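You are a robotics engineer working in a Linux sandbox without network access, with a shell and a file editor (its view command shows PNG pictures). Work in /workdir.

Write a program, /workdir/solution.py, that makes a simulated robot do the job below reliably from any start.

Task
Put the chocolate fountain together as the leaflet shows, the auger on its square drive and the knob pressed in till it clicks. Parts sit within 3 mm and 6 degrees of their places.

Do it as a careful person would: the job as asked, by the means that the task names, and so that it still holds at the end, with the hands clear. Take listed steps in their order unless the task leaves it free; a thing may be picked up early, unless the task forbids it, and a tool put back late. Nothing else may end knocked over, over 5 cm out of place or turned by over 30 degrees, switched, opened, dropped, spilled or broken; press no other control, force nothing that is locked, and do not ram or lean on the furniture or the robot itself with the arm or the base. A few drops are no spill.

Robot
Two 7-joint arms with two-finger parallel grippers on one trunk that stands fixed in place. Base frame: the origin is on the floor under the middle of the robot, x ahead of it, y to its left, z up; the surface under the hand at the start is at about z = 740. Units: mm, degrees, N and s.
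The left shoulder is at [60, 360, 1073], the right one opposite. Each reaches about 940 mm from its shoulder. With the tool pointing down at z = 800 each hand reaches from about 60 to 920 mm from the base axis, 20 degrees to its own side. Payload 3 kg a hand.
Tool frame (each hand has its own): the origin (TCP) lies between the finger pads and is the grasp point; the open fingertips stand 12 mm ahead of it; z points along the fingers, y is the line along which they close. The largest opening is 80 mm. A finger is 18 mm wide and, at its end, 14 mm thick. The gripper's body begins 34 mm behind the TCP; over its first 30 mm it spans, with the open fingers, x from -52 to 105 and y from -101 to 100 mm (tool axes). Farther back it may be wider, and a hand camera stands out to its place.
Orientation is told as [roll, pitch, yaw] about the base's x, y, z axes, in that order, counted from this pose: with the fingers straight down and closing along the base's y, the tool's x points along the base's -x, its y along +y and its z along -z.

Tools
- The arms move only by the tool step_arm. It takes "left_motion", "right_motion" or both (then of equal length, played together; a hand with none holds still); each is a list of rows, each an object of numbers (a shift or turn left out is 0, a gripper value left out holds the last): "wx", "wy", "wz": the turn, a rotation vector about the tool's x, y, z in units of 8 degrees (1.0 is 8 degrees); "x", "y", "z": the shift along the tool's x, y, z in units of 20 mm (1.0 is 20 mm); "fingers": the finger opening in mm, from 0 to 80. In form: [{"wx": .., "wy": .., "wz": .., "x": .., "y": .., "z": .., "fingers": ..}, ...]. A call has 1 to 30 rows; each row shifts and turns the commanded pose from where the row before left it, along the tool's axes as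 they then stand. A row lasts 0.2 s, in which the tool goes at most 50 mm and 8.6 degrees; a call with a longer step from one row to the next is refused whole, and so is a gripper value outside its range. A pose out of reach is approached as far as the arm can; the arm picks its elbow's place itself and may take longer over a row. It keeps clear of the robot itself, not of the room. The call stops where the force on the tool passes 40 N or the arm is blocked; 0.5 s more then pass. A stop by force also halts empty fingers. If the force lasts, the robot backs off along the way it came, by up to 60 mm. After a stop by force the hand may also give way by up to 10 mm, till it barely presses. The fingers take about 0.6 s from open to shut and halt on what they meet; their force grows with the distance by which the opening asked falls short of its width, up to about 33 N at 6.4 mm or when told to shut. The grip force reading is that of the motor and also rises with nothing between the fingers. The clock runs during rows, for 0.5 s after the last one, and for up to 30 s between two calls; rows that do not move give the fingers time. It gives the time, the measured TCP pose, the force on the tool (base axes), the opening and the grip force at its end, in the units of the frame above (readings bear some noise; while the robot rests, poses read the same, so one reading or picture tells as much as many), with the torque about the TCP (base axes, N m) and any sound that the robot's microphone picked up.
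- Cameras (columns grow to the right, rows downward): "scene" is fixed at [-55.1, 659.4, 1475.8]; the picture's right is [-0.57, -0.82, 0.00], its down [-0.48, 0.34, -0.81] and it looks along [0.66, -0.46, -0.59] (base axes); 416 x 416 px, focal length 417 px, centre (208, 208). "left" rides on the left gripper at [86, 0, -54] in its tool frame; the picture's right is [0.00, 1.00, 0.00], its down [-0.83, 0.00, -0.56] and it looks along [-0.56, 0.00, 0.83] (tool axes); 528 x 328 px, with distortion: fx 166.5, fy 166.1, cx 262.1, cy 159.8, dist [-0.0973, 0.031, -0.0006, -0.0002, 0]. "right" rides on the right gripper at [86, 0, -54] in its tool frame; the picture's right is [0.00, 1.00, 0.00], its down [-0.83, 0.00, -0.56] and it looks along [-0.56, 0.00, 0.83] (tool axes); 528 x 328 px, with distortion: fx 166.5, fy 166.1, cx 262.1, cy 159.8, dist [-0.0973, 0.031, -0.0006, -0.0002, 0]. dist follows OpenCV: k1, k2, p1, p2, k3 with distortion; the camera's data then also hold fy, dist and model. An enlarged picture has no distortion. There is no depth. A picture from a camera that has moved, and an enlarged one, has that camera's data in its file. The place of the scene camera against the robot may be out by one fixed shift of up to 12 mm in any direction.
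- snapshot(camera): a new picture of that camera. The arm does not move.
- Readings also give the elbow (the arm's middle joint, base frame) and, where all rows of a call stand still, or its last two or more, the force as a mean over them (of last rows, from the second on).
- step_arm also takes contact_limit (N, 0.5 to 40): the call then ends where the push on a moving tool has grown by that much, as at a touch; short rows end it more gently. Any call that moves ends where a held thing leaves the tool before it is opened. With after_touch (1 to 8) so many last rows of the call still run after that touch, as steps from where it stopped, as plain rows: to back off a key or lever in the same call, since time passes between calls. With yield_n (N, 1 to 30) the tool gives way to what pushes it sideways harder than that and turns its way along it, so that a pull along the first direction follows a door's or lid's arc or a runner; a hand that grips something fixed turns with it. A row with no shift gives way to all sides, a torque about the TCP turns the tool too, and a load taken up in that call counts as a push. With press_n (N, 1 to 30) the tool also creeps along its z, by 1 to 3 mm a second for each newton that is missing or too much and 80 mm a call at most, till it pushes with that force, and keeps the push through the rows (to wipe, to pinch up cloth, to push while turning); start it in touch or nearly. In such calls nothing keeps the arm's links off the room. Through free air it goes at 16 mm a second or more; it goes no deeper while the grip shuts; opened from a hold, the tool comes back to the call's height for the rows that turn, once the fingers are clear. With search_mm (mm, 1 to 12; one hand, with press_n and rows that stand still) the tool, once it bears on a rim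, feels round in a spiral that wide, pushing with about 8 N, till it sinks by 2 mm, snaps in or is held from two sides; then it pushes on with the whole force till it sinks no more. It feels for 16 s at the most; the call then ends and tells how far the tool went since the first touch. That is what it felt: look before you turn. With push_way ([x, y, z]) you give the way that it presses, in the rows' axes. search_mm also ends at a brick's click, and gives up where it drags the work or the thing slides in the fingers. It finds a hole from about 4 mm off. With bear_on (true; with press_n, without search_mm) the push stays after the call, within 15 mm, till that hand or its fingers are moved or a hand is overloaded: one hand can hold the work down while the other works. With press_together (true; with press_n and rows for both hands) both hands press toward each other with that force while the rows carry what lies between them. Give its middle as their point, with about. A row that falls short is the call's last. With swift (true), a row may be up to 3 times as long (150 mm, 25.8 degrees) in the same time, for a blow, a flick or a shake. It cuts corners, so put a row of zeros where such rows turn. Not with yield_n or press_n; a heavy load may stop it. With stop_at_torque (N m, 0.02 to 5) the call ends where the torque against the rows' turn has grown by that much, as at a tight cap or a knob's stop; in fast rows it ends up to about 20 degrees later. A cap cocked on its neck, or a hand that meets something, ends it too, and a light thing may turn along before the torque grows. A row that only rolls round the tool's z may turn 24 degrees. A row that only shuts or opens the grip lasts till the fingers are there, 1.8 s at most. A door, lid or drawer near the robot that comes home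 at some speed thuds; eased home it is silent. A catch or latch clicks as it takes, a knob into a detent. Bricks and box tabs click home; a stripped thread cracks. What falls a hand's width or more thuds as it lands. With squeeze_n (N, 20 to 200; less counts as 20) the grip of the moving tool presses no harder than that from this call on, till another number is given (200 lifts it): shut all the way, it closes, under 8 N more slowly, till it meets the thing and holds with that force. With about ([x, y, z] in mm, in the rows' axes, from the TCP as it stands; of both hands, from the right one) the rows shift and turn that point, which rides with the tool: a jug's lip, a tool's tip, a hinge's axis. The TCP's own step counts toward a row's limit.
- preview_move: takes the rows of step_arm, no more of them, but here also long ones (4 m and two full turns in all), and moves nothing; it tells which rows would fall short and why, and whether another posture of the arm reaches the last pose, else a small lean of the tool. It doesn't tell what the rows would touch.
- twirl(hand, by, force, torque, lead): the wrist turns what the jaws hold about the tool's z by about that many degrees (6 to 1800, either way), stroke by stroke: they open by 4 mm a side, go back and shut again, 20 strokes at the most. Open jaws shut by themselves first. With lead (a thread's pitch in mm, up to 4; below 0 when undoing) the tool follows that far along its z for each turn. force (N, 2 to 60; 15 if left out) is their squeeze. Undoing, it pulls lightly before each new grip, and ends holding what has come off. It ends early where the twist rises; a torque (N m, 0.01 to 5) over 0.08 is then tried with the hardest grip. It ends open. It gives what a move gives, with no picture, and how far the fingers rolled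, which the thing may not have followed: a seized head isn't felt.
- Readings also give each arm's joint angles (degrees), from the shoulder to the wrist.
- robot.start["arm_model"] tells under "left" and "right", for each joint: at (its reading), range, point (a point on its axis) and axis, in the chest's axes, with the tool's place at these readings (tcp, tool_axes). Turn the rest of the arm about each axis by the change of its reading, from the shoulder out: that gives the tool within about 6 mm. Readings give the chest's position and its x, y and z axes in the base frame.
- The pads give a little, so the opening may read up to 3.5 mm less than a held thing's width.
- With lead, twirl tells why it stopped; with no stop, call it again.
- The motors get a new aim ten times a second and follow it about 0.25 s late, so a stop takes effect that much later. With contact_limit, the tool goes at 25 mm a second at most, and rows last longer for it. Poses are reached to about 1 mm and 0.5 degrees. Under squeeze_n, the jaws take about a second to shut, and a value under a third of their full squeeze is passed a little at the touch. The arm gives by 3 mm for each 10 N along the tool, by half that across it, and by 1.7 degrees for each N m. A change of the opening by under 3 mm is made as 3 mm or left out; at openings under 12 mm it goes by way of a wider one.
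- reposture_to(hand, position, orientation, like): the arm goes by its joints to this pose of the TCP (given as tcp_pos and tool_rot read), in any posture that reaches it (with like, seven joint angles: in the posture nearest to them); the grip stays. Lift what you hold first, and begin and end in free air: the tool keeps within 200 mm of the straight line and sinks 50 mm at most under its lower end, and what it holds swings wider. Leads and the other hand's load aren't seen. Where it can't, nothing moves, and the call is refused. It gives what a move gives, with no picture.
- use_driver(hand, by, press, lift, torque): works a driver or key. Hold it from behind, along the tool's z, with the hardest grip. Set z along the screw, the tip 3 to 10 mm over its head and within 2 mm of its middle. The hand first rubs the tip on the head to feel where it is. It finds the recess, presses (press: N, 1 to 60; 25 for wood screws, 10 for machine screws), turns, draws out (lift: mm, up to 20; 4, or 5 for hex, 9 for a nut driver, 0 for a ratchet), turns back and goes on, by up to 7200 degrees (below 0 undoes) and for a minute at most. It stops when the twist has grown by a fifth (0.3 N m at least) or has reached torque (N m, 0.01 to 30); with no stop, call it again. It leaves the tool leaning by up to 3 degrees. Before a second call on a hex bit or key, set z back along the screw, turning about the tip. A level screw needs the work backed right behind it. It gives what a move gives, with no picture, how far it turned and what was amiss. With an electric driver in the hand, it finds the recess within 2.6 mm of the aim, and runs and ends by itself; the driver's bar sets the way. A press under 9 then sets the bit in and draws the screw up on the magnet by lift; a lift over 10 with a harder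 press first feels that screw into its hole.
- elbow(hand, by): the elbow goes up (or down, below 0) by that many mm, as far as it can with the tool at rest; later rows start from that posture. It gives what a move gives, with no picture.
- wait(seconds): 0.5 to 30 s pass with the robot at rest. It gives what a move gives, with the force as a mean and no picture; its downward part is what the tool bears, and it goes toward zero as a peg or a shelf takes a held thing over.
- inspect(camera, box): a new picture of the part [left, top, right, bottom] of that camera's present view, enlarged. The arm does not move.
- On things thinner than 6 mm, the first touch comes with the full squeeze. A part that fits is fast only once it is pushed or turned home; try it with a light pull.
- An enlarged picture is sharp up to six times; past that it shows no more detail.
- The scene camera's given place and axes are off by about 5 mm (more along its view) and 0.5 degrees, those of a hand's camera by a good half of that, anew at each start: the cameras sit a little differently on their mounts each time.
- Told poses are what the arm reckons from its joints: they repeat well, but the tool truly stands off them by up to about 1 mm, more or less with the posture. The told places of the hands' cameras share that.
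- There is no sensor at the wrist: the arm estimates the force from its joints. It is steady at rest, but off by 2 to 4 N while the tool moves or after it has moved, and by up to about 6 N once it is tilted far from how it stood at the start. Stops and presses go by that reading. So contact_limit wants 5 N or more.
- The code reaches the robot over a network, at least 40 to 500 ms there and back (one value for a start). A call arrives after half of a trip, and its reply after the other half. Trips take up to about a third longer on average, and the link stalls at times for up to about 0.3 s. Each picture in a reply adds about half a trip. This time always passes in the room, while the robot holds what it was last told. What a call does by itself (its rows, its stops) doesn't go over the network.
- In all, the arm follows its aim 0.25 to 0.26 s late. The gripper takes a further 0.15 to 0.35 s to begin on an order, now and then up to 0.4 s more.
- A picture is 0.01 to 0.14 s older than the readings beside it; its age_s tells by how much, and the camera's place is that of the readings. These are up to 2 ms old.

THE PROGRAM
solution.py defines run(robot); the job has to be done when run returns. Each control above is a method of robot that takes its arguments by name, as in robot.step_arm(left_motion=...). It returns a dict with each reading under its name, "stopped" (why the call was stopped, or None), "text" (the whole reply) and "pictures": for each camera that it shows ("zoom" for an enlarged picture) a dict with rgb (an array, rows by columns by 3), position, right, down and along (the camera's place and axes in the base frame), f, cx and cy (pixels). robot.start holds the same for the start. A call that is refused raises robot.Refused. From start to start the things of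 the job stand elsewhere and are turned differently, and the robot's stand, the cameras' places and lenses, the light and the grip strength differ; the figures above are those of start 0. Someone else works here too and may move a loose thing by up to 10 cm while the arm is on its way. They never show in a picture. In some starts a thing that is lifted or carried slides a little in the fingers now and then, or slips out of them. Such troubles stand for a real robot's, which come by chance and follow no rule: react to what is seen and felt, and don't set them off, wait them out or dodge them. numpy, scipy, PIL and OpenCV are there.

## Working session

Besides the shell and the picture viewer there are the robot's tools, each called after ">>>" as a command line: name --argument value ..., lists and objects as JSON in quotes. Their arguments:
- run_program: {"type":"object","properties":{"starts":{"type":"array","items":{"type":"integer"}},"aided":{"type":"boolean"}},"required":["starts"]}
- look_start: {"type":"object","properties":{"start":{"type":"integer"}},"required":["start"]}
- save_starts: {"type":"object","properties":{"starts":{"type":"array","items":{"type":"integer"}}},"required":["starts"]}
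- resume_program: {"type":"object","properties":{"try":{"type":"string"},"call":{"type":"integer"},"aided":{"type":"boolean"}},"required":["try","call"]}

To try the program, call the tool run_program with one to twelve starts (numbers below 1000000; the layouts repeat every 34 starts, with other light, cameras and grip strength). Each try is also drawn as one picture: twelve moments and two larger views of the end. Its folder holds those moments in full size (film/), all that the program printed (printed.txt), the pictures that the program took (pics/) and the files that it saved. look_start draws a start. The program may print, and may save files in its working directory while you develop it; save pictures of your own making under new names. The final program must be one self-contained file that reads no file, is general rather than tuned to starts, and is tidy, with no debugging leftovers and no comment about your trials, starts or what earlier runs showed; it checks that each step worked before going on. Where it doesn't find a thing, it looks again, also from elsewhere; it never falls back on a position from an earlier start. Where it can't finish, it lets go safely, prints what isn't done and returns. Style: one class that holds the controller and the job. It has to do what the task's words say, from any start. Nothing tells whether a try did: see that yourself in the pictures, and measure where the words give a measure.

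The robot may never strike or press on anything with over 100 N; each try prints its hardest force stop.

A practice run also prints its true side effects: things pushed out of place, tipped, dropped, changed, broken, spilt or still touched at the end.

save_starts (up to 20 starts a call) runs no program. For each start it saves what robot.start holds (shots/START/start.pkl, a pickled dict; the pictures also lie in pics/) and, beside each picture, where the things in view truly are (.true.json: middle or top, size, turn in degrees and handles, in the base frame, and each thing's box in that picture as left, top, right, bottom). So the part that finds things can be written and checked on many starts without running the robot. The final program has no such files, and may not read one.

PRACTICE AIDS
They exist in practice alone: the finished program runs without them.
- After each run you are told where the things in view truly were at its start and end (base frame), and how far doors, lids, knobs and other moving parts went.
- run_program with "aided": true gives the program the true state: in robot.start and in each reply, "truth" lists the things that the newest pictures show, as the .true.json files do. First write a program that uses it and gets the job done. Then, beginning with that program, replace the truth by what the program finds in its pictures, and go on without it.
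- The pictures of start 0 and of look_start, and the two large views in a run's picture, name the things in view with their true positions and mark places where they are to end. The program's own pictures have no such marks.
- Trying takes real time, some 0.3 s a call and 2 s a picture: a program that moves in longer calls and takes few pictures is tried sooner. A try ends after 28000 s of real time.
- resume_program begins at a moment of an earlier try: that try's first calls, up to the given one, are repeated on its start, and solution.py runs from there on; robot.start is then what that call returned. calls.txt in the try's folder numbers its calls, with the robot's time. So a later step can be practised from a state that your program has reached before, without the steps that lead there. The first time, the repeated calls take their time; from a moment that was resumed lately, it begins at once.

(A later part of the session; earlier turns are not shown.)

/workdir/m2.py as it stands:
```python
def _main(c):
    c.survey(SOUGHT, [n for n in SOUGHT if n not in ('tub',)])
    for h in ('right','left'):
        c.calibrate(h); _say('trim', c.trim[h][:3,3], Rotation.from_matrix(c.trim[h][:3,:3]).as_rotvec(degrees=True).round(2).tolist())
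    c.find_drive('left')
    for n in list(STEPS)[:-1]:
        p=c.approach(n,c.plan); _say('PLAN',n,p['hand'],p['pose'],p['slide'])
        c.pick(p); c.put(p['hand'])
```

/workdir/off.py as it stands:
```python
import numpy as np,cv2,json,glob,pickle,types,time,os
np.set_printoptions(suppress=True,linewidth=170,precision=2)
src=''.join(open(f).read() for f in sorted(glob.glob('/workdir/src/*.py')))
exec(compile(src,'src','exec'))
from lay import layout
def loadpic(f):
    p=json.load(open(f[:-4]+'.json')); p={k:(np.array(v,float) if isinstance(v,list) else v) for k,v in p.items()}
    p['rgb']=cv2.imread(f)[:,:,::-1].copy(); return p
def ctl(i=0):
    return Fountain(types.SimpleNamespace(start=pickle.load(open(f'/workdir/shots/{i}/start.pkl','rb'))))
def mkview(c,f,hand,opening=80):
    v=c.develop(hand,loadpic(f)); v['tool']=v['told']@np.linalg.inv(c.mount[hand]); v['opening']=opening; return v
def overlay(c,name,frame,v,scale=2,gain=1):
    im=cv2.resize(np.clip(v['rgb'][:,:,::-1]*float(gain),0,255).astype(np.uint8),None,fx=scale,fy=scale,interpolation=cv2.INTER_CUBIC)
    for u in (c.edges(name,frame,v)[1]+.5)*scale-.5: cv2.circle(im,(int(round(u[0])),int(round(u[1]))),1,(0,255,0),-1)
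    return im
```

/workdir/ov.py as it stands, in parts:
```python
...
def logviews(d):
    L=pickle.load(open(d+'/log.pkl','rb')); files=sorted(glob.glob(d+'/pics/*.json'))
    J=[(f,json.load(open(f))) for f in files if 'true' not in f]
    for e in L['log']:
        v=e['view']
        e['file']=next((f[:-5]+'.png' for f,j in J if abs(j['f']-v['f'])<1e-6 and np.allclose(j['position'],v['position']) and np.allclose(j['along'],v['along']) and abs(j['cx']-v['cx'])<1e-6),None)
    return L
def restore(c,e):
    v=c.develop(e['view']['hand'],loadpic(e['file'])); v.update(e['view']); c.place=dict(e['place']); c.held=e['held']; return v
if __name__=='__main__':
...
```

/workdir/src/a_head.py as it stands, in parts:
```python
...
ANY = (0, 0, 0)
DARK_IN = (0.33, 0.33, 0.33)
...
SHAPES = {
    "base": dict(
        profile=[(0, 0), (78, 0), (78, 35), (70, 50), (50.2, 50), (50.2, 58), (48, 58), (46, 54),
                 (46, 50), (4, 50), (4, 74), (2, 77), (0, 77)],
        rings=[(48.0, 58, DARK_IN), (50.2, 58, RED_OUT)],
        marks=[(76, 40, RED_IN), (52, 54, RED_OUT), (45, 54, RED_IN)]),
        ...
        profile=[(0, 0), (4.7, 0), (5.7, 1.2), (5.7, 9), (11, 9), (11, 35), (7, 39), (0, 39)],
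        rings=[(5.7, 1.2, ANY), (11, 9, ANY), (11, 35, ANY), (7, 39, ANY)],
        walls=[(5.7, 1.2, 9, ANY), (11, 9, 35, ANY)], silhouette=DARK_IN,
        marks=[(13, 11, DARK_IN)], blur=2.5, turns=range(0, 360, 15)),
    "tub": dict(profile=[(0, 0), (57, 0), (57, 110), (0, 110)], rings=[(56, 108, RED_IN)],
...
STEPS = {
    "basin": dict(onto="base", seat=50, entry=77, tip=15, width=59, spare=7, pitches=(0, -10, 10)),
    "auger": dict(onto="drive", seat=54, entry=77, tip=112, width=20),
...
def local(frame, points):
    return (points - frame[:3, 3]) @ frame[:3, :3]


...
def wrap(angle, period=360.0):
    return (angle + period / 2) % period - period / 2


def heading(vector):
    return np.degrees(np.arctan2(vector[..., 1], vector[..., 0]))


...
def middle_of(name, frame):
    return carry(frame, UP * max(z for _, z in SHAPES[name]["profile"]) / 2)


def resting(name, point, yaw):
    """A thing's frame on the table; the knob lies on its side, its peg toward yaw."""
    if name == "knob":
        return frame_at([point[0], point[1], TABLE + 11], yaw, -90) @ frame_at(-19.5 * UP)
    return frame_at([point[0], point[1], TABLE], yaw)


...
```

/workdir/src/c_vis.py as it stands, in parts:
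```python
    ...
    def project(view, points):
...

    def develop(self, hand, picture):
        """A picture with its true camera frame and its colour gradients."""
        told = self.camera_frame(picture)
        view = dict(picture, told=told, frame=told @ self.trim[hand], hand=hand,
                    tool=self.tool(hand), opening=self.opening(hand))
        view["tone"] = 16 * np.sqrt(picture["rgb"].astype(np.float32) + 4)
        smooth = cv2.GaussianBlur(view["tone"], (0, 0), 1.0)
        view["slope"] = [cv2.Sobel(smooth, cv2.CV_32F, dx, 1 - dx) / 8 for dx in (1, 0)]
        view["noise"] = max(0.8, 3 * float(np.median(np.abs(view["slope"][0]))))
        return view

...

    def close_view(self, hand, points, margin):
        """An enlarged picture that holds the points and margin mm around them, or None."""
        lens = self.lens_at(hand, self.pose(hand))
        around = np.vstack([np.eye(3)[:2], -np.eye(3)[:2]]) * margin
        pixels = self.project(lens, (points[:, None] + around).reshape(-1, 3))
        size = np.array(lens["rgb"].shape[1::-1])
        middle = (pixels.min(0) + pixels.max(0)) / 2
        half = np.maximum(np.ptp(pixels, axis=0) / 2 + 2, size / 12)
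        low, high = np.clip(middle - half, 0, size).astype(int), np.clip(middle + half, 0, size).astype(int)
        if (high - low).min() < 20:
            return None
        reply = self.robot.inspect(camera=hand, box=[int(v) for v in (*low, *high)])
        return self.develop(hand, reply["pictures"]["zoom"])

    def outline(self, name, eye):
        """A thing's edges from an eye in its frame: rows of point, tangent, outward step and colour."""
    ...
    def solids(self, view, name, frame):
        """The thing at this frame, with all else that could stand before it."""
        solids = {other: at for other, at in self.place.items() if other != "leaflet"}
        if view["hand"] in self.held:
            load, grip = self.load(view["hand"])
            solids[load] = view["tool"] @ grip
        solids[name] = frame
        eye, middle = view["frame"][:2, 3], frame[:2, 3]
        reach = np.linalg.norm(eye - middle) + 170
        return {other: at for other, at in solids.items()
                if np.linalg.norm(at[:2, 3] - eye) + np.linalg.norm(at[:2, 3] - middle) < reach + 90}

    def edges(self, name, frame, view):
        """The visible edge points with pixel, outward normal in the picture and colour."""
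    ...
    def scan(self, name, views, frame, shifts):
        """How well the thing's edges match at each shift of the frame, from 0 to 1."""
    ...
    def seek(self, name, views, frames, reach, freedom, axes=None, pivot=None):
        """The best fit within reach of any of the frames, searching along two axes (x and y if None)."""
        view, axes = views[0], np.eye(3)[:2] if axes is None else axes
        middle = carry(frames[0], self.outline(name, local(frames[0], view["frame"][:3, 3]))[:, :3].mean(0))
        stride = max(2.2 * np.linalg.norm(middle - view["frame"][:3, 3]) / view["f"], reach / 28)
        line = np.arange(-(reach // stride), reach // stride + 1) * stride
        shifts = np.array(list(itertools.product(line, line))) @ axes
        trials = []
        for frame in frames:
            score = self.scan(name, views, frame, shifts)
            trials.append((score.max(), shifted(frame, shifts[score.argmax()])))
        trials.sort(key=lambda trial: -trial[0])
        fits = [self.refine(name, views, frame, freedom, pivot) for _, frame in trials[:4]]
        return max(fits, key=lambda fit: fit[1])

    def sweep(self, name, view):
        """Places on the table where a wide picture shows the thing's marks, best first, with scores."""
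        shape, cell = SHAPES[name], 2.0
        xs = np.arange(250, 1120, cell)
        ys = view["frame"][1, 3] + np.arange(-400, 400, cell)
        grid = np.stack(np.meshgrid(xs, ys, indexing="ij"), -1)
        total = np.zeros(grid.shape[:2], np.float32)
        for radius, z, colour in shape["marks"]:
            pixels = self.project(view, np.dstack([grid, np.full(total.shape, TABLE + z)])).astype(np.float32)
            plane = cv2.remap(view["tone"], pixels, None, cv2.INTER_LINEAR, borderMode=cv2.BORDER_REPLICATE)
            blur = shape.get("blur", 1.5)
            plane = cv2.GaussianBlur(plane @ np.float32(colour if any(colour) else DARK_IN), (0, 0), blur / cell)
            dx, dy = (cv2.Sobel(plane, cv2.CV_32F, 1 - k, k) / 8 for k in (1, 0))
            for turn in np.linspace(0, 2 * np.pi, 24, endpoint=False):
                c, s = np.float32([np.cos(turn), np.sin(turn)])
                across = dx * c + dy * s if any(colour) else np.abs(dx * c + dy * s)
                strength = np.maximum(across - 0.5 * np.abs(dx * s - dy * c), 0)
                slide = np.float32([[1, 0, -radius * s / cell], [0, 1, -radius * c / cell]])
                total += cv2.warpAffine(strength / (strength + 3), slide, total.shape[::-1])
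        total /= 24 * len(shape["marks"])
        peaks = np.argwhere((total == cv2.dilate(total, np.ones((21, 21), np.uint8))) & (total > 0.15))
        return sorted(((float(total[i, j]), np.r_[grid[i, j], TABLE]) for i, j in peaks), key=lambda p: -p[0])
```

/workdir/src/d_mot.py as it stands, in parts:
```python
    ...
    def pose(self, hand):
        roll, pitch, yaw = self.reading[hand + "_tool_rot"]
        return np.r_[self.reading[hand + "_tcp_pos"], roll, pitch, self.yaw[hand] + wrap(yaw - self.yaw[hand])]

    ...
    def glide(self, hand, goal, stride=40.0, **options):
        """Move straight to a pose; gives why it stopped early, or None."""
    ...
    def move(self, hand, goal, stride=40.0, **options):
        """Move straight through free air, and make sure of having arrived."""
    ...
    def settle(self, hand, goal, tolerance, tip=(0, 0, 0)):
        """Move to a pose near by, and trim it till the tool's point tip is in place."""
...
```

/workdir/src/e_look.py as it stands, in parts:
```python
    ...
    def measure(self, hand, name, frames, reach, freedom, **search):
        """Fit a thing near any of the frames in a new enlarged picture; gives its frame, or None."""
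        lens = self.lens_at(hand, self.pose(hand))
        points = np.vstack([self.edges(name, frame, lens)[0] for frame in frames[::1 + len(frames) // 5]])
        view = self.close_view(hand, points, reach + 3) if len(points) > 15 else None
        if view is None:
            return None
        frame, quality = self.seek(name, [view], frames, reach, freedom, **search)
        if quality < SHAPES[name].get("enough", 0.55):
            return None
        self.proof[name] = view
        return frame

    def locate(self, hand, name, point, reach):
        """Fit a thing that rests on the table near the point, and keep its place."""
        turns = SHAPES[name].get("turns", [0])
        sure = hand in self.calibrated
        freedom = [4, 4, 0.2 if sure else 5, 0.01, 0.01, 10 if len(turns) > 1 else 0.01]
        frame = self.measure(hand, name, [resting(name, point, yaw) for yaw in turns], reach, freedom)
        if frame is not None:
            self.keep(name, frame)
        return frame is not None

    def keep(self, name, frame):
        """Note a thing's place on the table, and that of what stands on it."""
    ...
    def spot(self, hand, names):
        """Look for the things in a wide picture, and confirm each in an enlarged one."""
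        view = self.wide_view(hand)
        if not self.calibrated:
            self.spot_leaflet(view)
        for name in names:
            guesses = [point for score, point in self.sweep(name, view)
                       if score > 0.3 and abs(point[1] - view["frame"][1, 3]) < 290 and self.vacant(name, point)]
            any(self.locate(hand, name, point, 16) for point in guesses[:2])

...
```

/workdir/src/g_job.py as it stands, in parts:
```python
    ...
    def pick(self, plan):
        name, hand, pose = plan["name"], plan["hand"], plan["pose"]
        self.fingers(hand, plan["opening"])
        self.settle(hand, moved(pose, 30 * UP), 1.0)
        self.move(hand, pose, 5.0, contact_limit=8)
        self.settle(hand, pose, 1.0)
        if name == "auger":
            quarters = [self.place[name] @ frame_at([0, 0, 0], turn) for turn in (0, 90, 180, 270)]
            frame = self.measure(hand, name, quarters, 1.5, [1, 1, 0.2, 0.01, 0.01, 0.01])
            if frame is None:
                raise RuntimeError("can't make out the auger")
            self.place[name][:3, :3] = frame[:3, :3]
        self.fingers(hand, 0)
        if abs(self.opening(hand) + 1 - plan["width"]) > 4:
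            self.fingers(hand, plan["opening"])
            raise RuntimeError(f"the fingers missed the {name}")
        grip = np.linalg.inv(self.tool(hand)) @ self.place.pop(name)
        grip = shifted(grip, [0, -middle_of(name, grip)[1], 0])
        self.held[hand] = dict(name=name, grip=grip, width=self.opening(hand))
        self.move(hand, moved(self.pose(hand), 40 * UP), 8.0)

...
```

View /tmp/m.png

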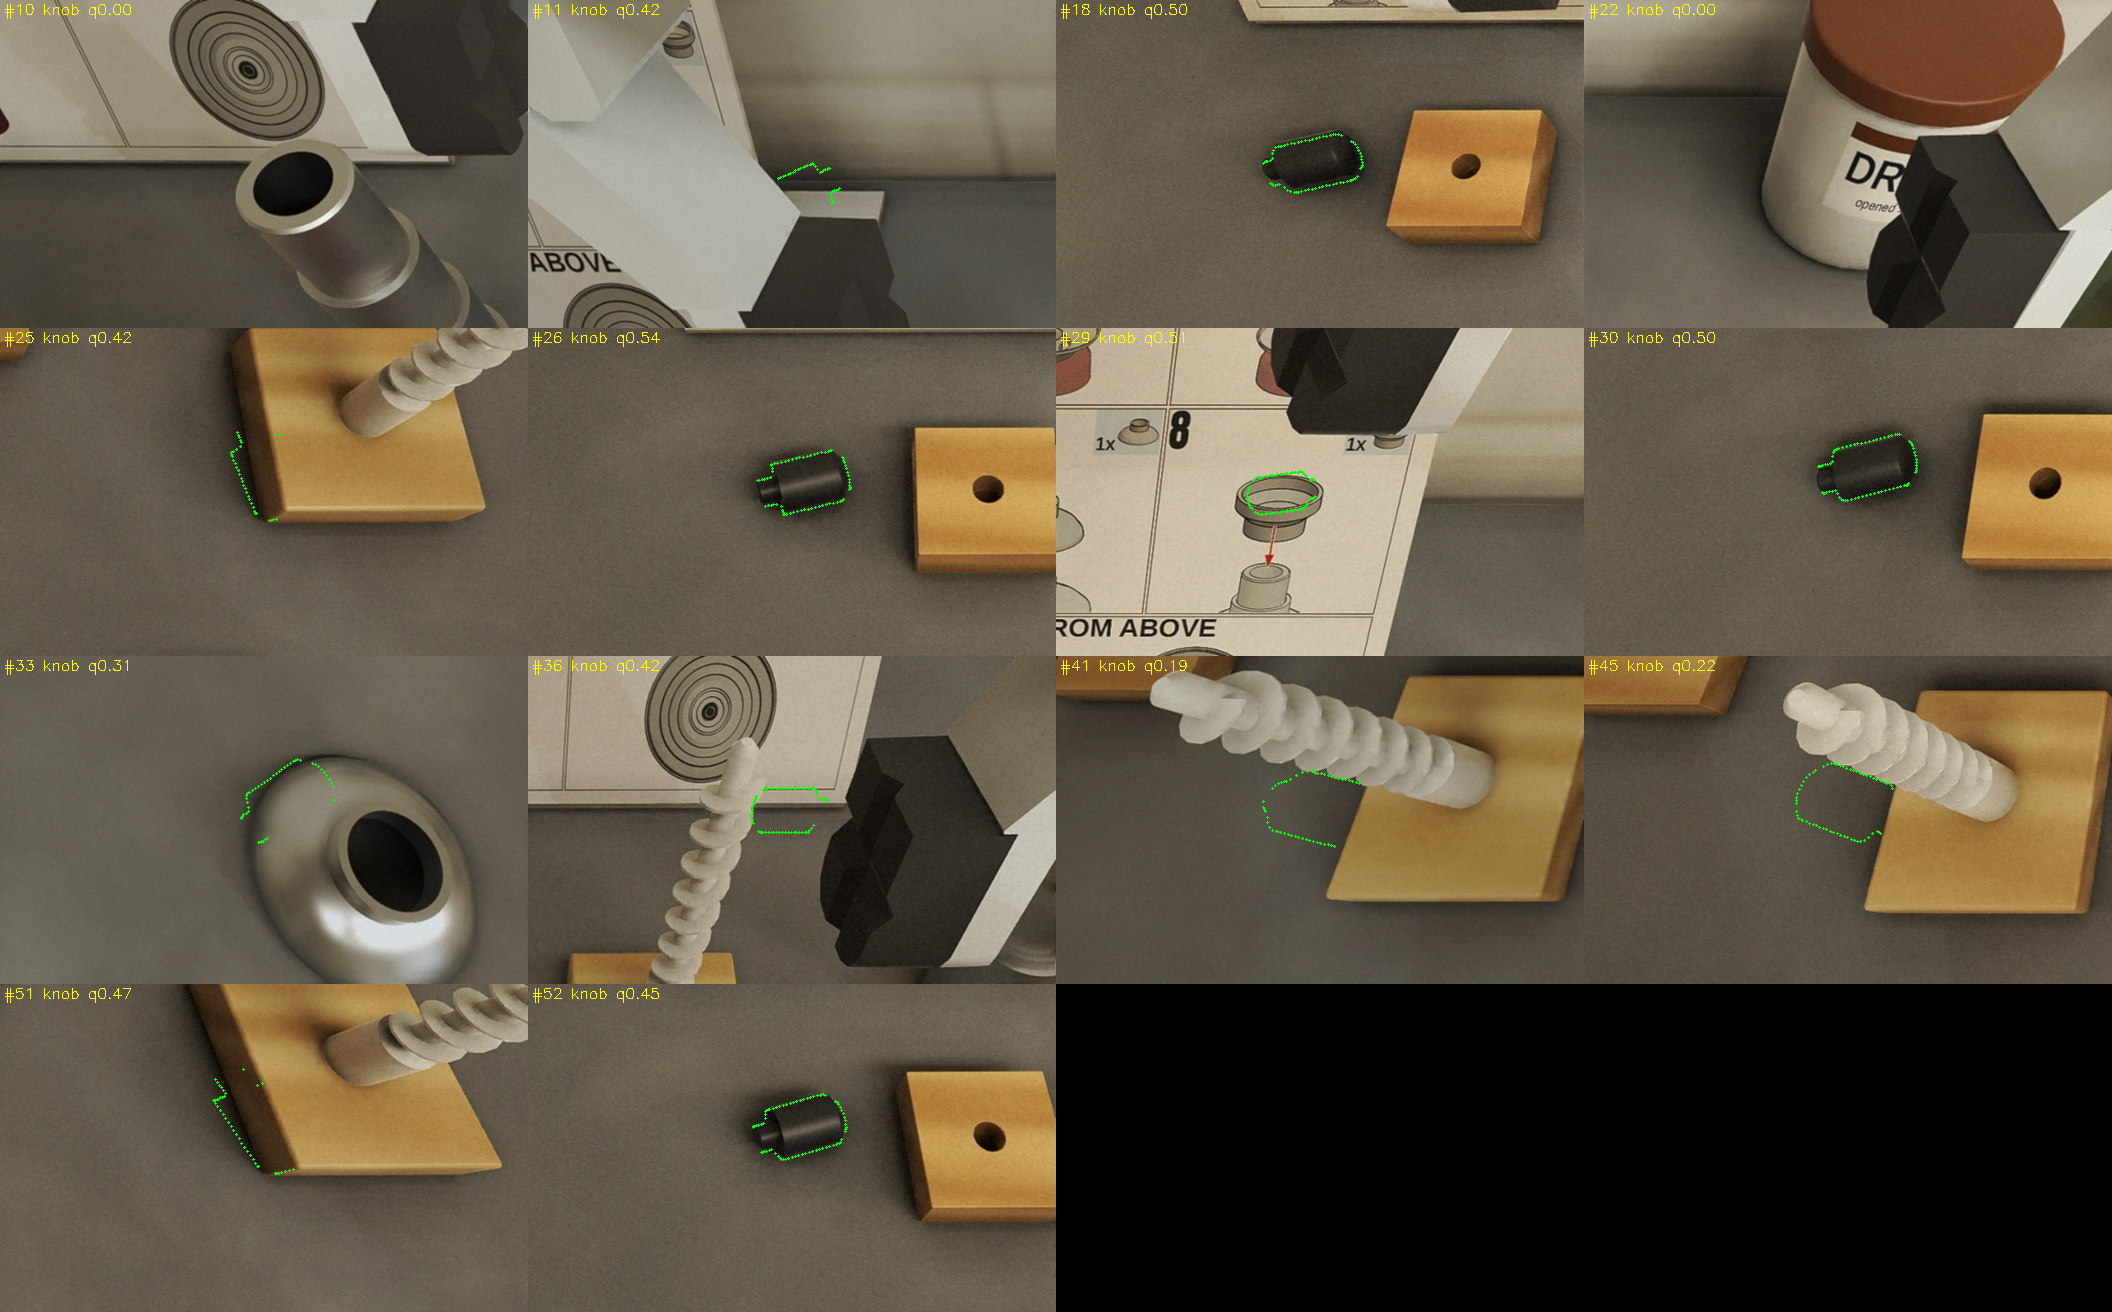

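```bash
cd /workdir; python3 - <<'E'
s=open('src/a_head.py').read()
s=s.replace("tip=15, width=59, spare=7","tip=16.5, width=59, spare=8")
s=s.replace("rings=[(5.7, 1.2, ANY), (11, 9","rings=[(4.7, 0, ANY), (5.7, 1.2, ANY), (11, 9")
s=s.replace("blur=2.5, turns=range(0, 360, 15))","blur=2.5, turns=range(0, 360, 15), soften=2.0)")
open('src/a_head.py','w').write(s)
s=open('src/c_vis.py').read()
s=s.replace("def develop(self, hand, picture):","def develop(self, hand, picture, soften=1.0):").replace('''(0, 0), 1.0)
        view["slope"]''','''(0, 0), soften)
        view["slope"]''').replace('max(0.8, 3 *','max(0.8 / soften, 3 *')
s=s.replace("def close_view(self, hand, points, margin):","def close_view(self, hand, points, margin, soften):").replace('reply["pictures"]["zoom"])','reply["pictures"]["zoom"], soften)')
s=s.replace('''solids = {other: at for other, at in self.place.items() if other != "leaflet"}''','''solids = dict(self.place)''')
s=s.replace('''        solids[name] = frame
''','''        solids[name] = frame
        if name == "leaflet":
            del solids[name]
''').replace('''        return {other: at for other, at in solids.items()
                if np.linalg.norm''','''        return {other: at for other, at in solids.items() if other == "leaflet"
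                or np.linalg.norm''')
s=s.replace('''    def sweep(self''','''    def darkness(self, name, frame, view):
        """The share of a thing's outline that is in sight and has it darker than all around."""
        points, pixels, normals, _ = self.edges(name, frame, view)
        if len(points) < 12:
            return 0.0
        per_mm = view["f"] / np.linalg.norm(points.mean(0) - view["frame"][:3, 3])
        grey = cv2.GaussianBlur(view["rgb"].mean(2).astype(np.float32), (0, 0), 0.5 * per_mm)
        inside, outside = (cv2.remap(grey, np.float32(pixels + step * per_mm * normals)[None], None,
                                     cv2.INTER_LINEAR, borderMode=cv2.BORDER_REPLICATE)[0] for step in (-2, 4))
        dark = (inside < 0.9 * outside) & (inside < 0.8 * np.median(outside))
        return dark.sum() / len(self.outline(name, local(frame, view["frame"][:3, 3])))

    def sweep(self''')
open('src/c_vis.py','w').write(s)
s=open('src/e_look.py').read()
s=s.replace("reach + 3) if len","reach + 3, SHAPES[name].get(\"soften\", 1.0)) if len")
open('src/e_look.py','w').write(s)
s=open('ov.py').read()
s=s.replace("loadpic(e['file'])); v.update(e['view'])","loadpic(e['file']),SHAPES.get(e['name'],{}).get('soften',1.0)); v.update({k:x for k,x in e['view'].items() if k!='noise'})")
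open('ov.py','w').write(s)
E
cat > t_knob.py <<'E'
from ov import *
c=ctl(0); ims=[]
for d in sys.argv[1:]:
  for e in logviews(d)['log']:
    if e['name']=='knob':
        v=restore(c,e); F,q=c.seek('knob',[v],e['frames'],e['reach'],e['freedom'],**e['k'])
        err=np.linalg.norm(middle_of('knob',F)-e['truth']['centre']) if e['truth'] else -1
        n=len(c.outline('knob',local(F,v['frame'][:3,3])))
        print(d[-9:],e['n'],'q %.2f dark %.2f vis %.2f err %.1f yaw %.0f'%(q,c.darkness('knob',F,v),len(c.edges('knob',F,v)[0])/n,err,wrap(heading(-F[:3,2])-(e['truth'] or {'yaw':0})['yaw'])))
        if err<8:
            m=c.project(v,middle_of('knob',F)); o=overlay(c,'knob',F,v,3,2); ims.append(cv2.getRectSubPix(o,(480,400),tuple(map(float,m*3))))
while len(ims)%4: ims.append(ims[0]*0)
cv2.imwrite('/tmp/m.png',np.vstack([np.hstack(ims[i:i+4]) for i in range(0,len(ims),4)]))
E
python3 t_knob.py runs/012_start5 runs/012_start0 runs/011_start0 runs/010_start2 runs/010_start0
```

```text
12_start5 10 q 0.00 dark 0.00 vis 0.00 err 304.7 yaw -60
12_start5 11 q 0.38 dark 0.25 vis 0.93 err 426.1 yaw -42
12_start5 18 q 0.47 dark 0.92 vis 1.00 err 5.8 yaw 180
12_start5 22 q 0.00 dark 0.00 vis 0.00 err 1068.2 yaw -30
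12_start5 25 q 0.38 dark 0.35 vis 0.60 err 219.3 yaw 91
12_start5 26 q 0.57 dark 0.95 vis 1.00 err 1.7 yaw 1
12_start5 29 q 0.00 dark 0.00 vis 0.00 err 492.3 yaw -105
12_start5 30 q 0.51 dark 1.00 vis 1.00 err 1.5 yaw 0
12_start5 33 q 0.28 dark 0.38 vis 0.78 err 837.5 yaw 16
12_start5 36 q 0.44 dark 0.16 vis 0.82 err 337.6 yaw -15
12_start5 41 q 0.27 dark 0.11 vis 0.55 err 216.8 yaw -78
12_start5 45 q 0.28 dark 0.02 vis 0.61 err 211.9 yaw -69
12_start5 51 q 0.49 dark 0.42 vis 0.64 err 220.9 yaw 77
12_start5 52 q 0.59 dark 0.97 vis 1.00 err 5.0 yaw -0
12_start0 12 q 0.48 dark 0.37 vis 0.76 err 313.6 yaw -107
12_start0 49 q 0.43 dark 0.40 vis 0.55 err 312.8 yaw 73
11_start0 12 q 0.33 dark 0.36 vis 0.46 err 306.8 yaw -150
11_start0 51 q 0.62 dark 0.38 vis 0.55 err 313.2 yaw 73
10_start2 16 q 0.00 dark 0.00 vis 0.08 err 383.8 yaw 119
10_start2 17 q 0.51 dark 0.99 vis 1.00 err 3.1 yaw -1
10_start2 41 q 0.50 dark 1.00 vis 1.00 err 1.3 yaw 1
10_start0 15 q 0.37 dark 0.44 vis 1.00 err 294.5 yaw 90
10_start0 38 q 0.25 dark 0.31 vis 1.00 err 299.1 yaw 70
```

View /tmp/m.png

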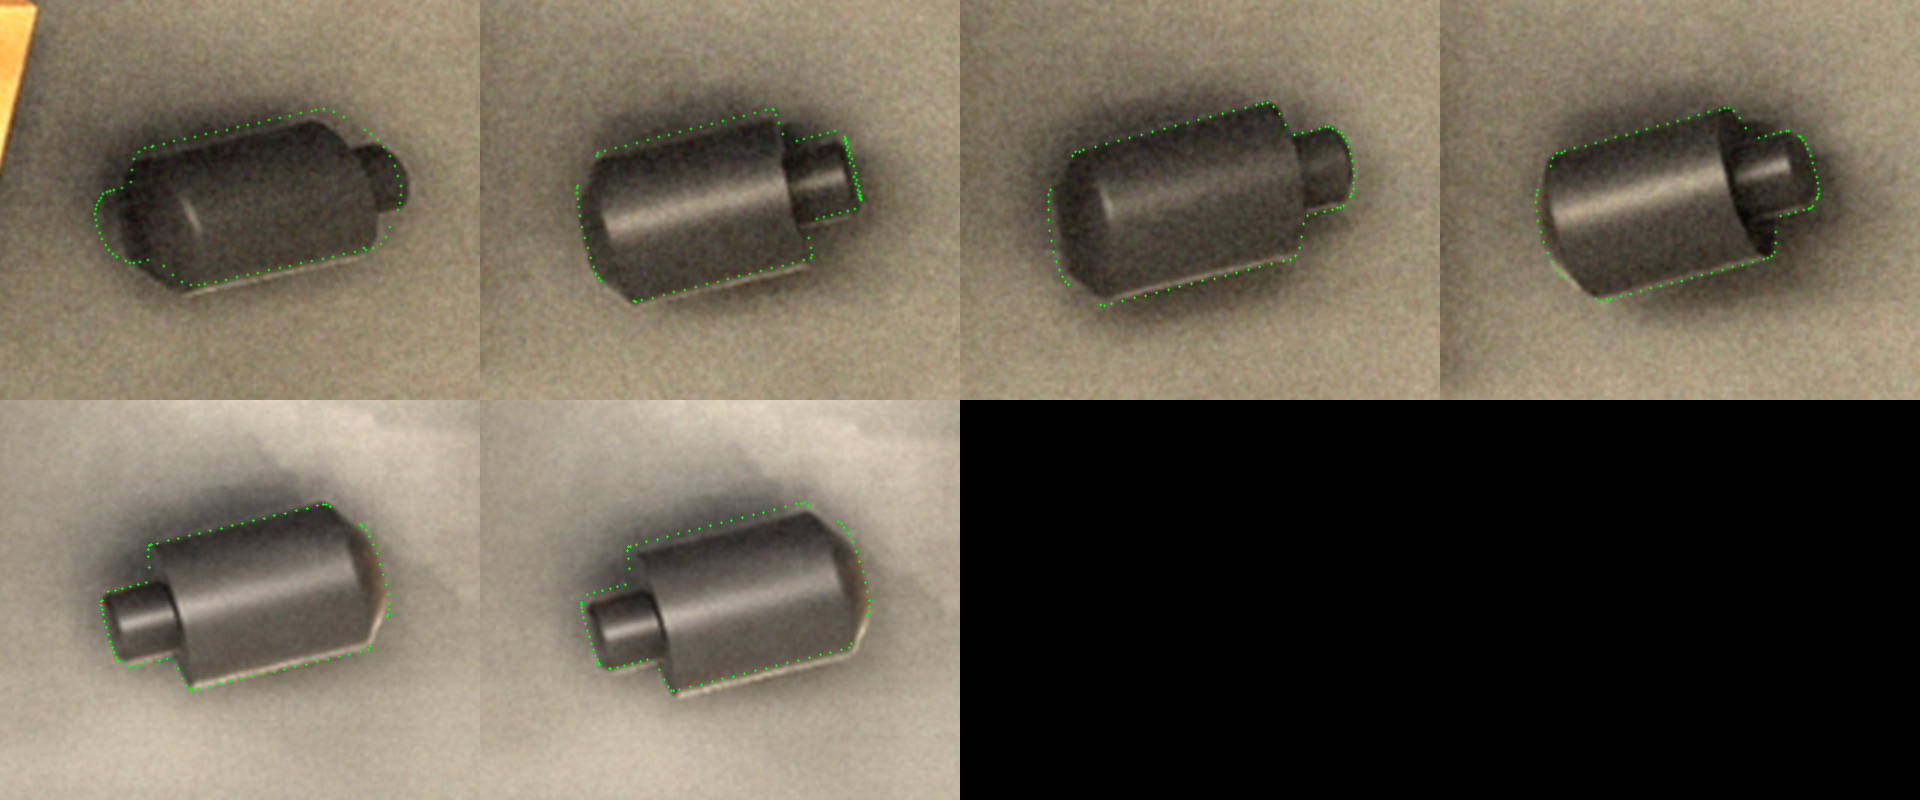

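```bash
cd /workdir; cat > t_knob2.py <<'E'
from ov import *
c=ctl(0)
E=[e for d in ['runs/012_start5','runs/010_start2'] for e in logviews(d)['log'] if e['name']=='knob' and np.linalg.norm(middle_of('knob',e['F'])-e['truth']['centre'])<8]
K=SHAPES['knob']
for sil in (DARK_IN,ANY,None):
  for soft in (1.0,1.5,2.0):
    K['soften']=soft; K.pop('silhouette',None)
    if sil is not None: K['silhouette']=sil
    out=[]
    for e in E:
        v=restore(c,e); y=e['truth']['yaw']; m=middle_of('knob',e['F']); r=[]
        for flip in (0,180):
            F,q=c.seek('knob',[v],[resting('knob',m,y+flip+d) for d in (-8,7)],8,[4,4,5,.01,.01,10]); r.append((F,q,c.scan('knob',[v],F,np.zeros((1,3)))[0]))
        out.append('%.2f/%.2f s%.2f/%.2f y%.0f'%(r[0][1],r[1][1],r[0][2],r[1][2],wrap(heading(-r[0][0][:3,2])-y)))
    print(sil,soft,' | '.join(out))
E
python3 t_knob2.py
```

```text
(0.33, 0.33, 0.33) 1.0 0.47/0.46 s0.38/0.32 y5 | 0.62/0.41 s0.41/0.32 y0 | 0.44/0.41 s0.39/0.28 y-4 | 0.48/0.43 s0.37/0.30 y5 | 0.51/0.47 s0.51/0.41 y1 | 0.52/0.40 s0.52/0.37 y1
(0.33, 0.33, 0.33) 1.5 0.48/0.51 s0.49/0.42 y2 | 0.55/0.40 s0.49/0.36 y1 | 0.44/0.40 s0.45/0.35 y-7 | 0.62/0.49 s0.49/0.42 y-0 | 0.46/0.43 s0.54/0.44 y4 | 0.48/0.41 s0.55/0.44 y3
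(0.33, 0.33, 0.33) 2.0 0.49/0.50 s0.59/0.53 y1 | 0.56/0.42 s0.56/0.47 y1 | 0.51/0.35 s0.51/0.39 y0 | 0.59/0.47 s0.54/0.46 y-0 | 0.46/0.44 s0.57/0.48 y4 | 0.56/0.48 s0.61/0.47 y1
(0, 0, 0) 1.0 0.64/0.48 s0.48/0.32 y1 | 0.76/0.53 s0.48/0.39 y0 | 0.47/0.44 s0.34/0.30 y9 | 0.72/0.51 s0.46/0.36 y0 | 0.50/0.48 s0.52/0.43 y1 | 0.73/0.47 s0.54/0.43 y-0
(0, 0, 0) 1.5 0.49/0.38 s0.51/0.43 y2 | 0.65/0.55 s0.48/0.43 y-0 | 0.43/0.49 s0.45/0.38 y-7 | 0.66/0.43 s0.50/0.45 y-0 | 0.45/0.49 s0.46/0.48 y-12 | 0.48/0.40 s0.44/0.45 y-9
(0, 0, 0) 2.0 0.50/0.46 s0.59/0.50 y1 | 0.61/0.52 s0.50/0.46 y0 | 0.66/0.40 s0.59/0.43 y0 | 0.67/0.39 s0.56/0.51 y-1 | 0.48/0.45 s0.57/0.50 y4 | 0.55/0.48 s0.61/0.50 y1
None 1.0 0.48/0.42 s0.37/0.27 y5 | 0.64/0.41 s0.42/0.31 y0 | 0.57/0.40 s0.40/0.27 y0 | 0.51/0.39 s0.39/0.31 y-2 | 0.44/0.41 s0.41/0.35 y4 | 0.50/0.40 s0.45/0.35 y0
None 1.5 0.49/0.28 s0.47/0.33 y2 | 0.47/0.39 s0.41/0.38 y1 | 0.52/0.39 s0.46/0.33 y0 | 0.47/0.37 s0.45/0.37 y-2 | 0.41/0.36 s0.44/0.40 y4 | 0.46/0.35 s0.48/0.39 y1
None 2.0 0.47/0.29 s0.54/0.44 y1 | 0.37/0.38 s0.46/0.41 y7 | 0.53/0.29 s0.51/0.38 y0 | 0.55/0.31 s0.48/0.43 y-1 | 0.34/0.32 s0.41/0.40 y-10 | 0.38/0.33 s0.46/0.40 y3
```

```bash
cd /workdir; python3 - <<'E'
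s=open('src/a_head.py').read()
s=s.replace("silhouette=DARK_IN,","silhouette=ANY,").replace("soften=2.0)","enough=0.35)")
open('src/a_head.py','w').write(s)
s=open('src/c_vis.py').read()
s=s.replace("def develop(self, hand, picture, soften=1.0):","def develop(self, hand, picture):").replace("(0, 0), soften)","(0, 0), 1.0)").replace('max(0.8 / soften, 3 *','max(0.8, 3 *')
s=s.replace("margin, soften):","margin):").replace('["zoom"], soften)','["zoom"])')
s=s.replace('''        return max(fits, key=lambda fit: fit[1])''','''        return max(fits, key=lambda fit: 0.3 * fit[1] + self.scan(name, views, fit[0], np.zeros((1, 3)))[0])''')
s=s.replace("trials[:4]","trials[:6]")
open('src/c_vis.py','w').write(s)
s=open('src/e_look.py').read()
s=s.replace(", SHAPES[name].get(\"soften\", 1.0)) if len",") if len")
s=s.replace('''        if frame is not None:
            self.keep(name, frame)
        return frame is not None
''','''        if frame is None or name == "knob" and self.darkness(name, frame, self.proof[name]) < 0.65:
            return False
        self.keep(name, frame)
        return True
''').replace("for point in guesses[:2])","for point in guesses[:4 if name == \"knob\" else 2])")
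open('src/e_look.py','w').write(s)
s=open('ov.py').read()
s=s.replace(",SHAPES.get(e['name'],{}).get('soften',1.0))",")")
open('ov.py','w').write(s)
s=open('src/g_job.py').read()
s=s.replace('''        self.move(hand, pose, 5.0, contact_limit=8)
        self.settle(hand, pose, 1.0)
''','''        if not self.glide(hand, pose, 4.0, contact_limit=8):
            self.settle(hand, pose, 1.0)
        elif self.pose(hand)[2] > pose[2] + 3:
            raise RuntimeError(f"the fingers met something on their way to the {name}")
''')
open('src/g_job.py','w').write(s)
E
python3 t_knob.py runs/012_start5 runs/010_start2 | awk '$10<10'; ./build.sh m2.py
```

```text
12_start5 18 q 0.69 dark 1.00 vis 1.00 err 2.4 yaw 0
12_start5 26 q 0.74 dark 0.92 vis 1.00 err 1.8 yaw 0
12_start5 30 q 0.70 dark 1.00 vis 1.00 err 3.4 yaw 0
12_start5 52 q 0.73 dark 0.94 vis 1.00 err 1.6 yaw 0
10_start2 17 q 0.73 dark 0.98 vis 1.00 err 3.3 yaw -0
10_start2 41 q 0.73 dark 0.97 vis 1.00 err 1.2 yaw 0
```

>>> run_program --starts '[0,5]' --aided true

```text
start 0: the program ran to its end; ended at 237 s after 155 calls; force stops 0; side effects: none; picture: runs/013_start0/film.png
truly, at the start (base frame, mm): fountain base middle [611.0, 76.0, 778.0], turned -92.0 degrees; fountain basin middle [594.0, 356.0, 757.0], turned 166.0 degrees; auger middle [789.0, 203.0, 837.0], turned -83.0 degrees; fountain column middle [779.0, -116.0, 824.0], turned -67.0 degrees; large fountain tier middle [477.0, -110.0, 756.0], turned 92.0 degrees; middle fountain tier middle [765.0, -271.0, 756.0], turned -149.0 degrees; small fountain tier middle [562.0, -349.0, 756.0], turned 20.0 degrees; fountain crown middle [791.0, -1.0, 753.0], turned 52.0 degrees; crown knob middle [748.0, 486.0, 751.0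], turned -163.0 degrees; auger stand middle [789.0, 203.0, 761.0], turned -83.0 degrees; knob stand middle [765.0, 395.0, 750.0], turned -90.0 degrees
truly, at the end (base frame, mm): fountain base middle [611.0, 76.0, 778.0], turned -92.0 degrees; fountain basin middle [612.0, 76.0, 807.0], turned 138.0 degrees; auger middle [612.0, 75.0, 869.0], turned -92.0 degrees; fountain column middle [612.0, 75.0, 878.0], turned -37.0 degrees; large fountain tier middle [611.0, 75.0, 850.0], turned 112.0 degrees; middle fountain tier middle [766.0, -270.0, 756.0], turned -147.0 degrees; small fountain tier middle [562.0, -349.0, 756.0], turned 20.0 degrees; fountain crown middle [791.0, -1.0, 753.0], turned 52.0 degrees; crown knob middle [748.0, 486.0, 751.0], turned -163.0 degrees; chocolate drops tub middle [975.0, -550.0, 795.0], turned -90.0 degrees
untimeError(f"the {self.held[hand]['name']} slipped out of the fingers")
RuntimeError: the middle tier slipped out of the fingers

clock 237 calls 155 cpu 17 !! pick the middle tier slipped out of the fingers

start 5: the program ran to its end; ended at 325 s after 222 calls; force stops 0; side effects: none; picture: runs/013_start5/film.png
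truly, at the start (base frame, mm): fountain base middle [557.0, -4.0, 778.0], turned 95.0 degrees; fountain basin middle [498.0, 243.0, 757.0], turned -177.0 degrees; auger middle [701.0, 182.0, 837.0], turned -90.0 degrees; fountain column middle [724.0, 18.0, 824.0], turned -159.0 degrees; large fountain tier middle [599.0, -216.0, 756.0], turned -127.0 degrees; middle fountain tier middle [796.0, -231.0, 756.0], turned 162.0 degrees; small fountain tier middle [695.0, -436.0, 756.0], turned -79.0 degrees; fountain crown middle [830.0, -74.0, 753.0], turned -123.0 degrees; crown knob middle [773.0, 423.0, 751.0], turned 105.0 degrees; auger stand middle [701.0, 182.0, 761.0], turned -90.0 degrees; knob stand middle [765.0, 345.0, 750.0], turned -90.0 degrees
truly, at the end (base frame, mm): fountain base middle [557.0, -4.0, 778.0], turned 95.0 degrees; fountain basin middle [557.0, -3.0, 807.0], turned 167.0 degrees; auger middle [557.0, -3.0, 869.0], turned -84.0 degrees; fountain column middle [557.0, -3.0, 878.0], turned -159.0 degrees; large fountain tier middle [557.0, -3.0, 850.0], turned -113.0 degrees; middle fountain tier middle [558.0, -2.0, 888.0], turned 178.0 degrees; small fountain tier middle [558.0, -2.0, 924.0], turned -50.0 degrees; fountain crown middle [558.0, -3.0, 966.0], turned -108.0 degrees; crown knob middle [773.0, 423.0, 751.0], turned 105.0 degrees; auger stand middle [701.0, 182.0, 761.0], turned -90.0 degrees
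clock 324 calls 222 cpu 24
```

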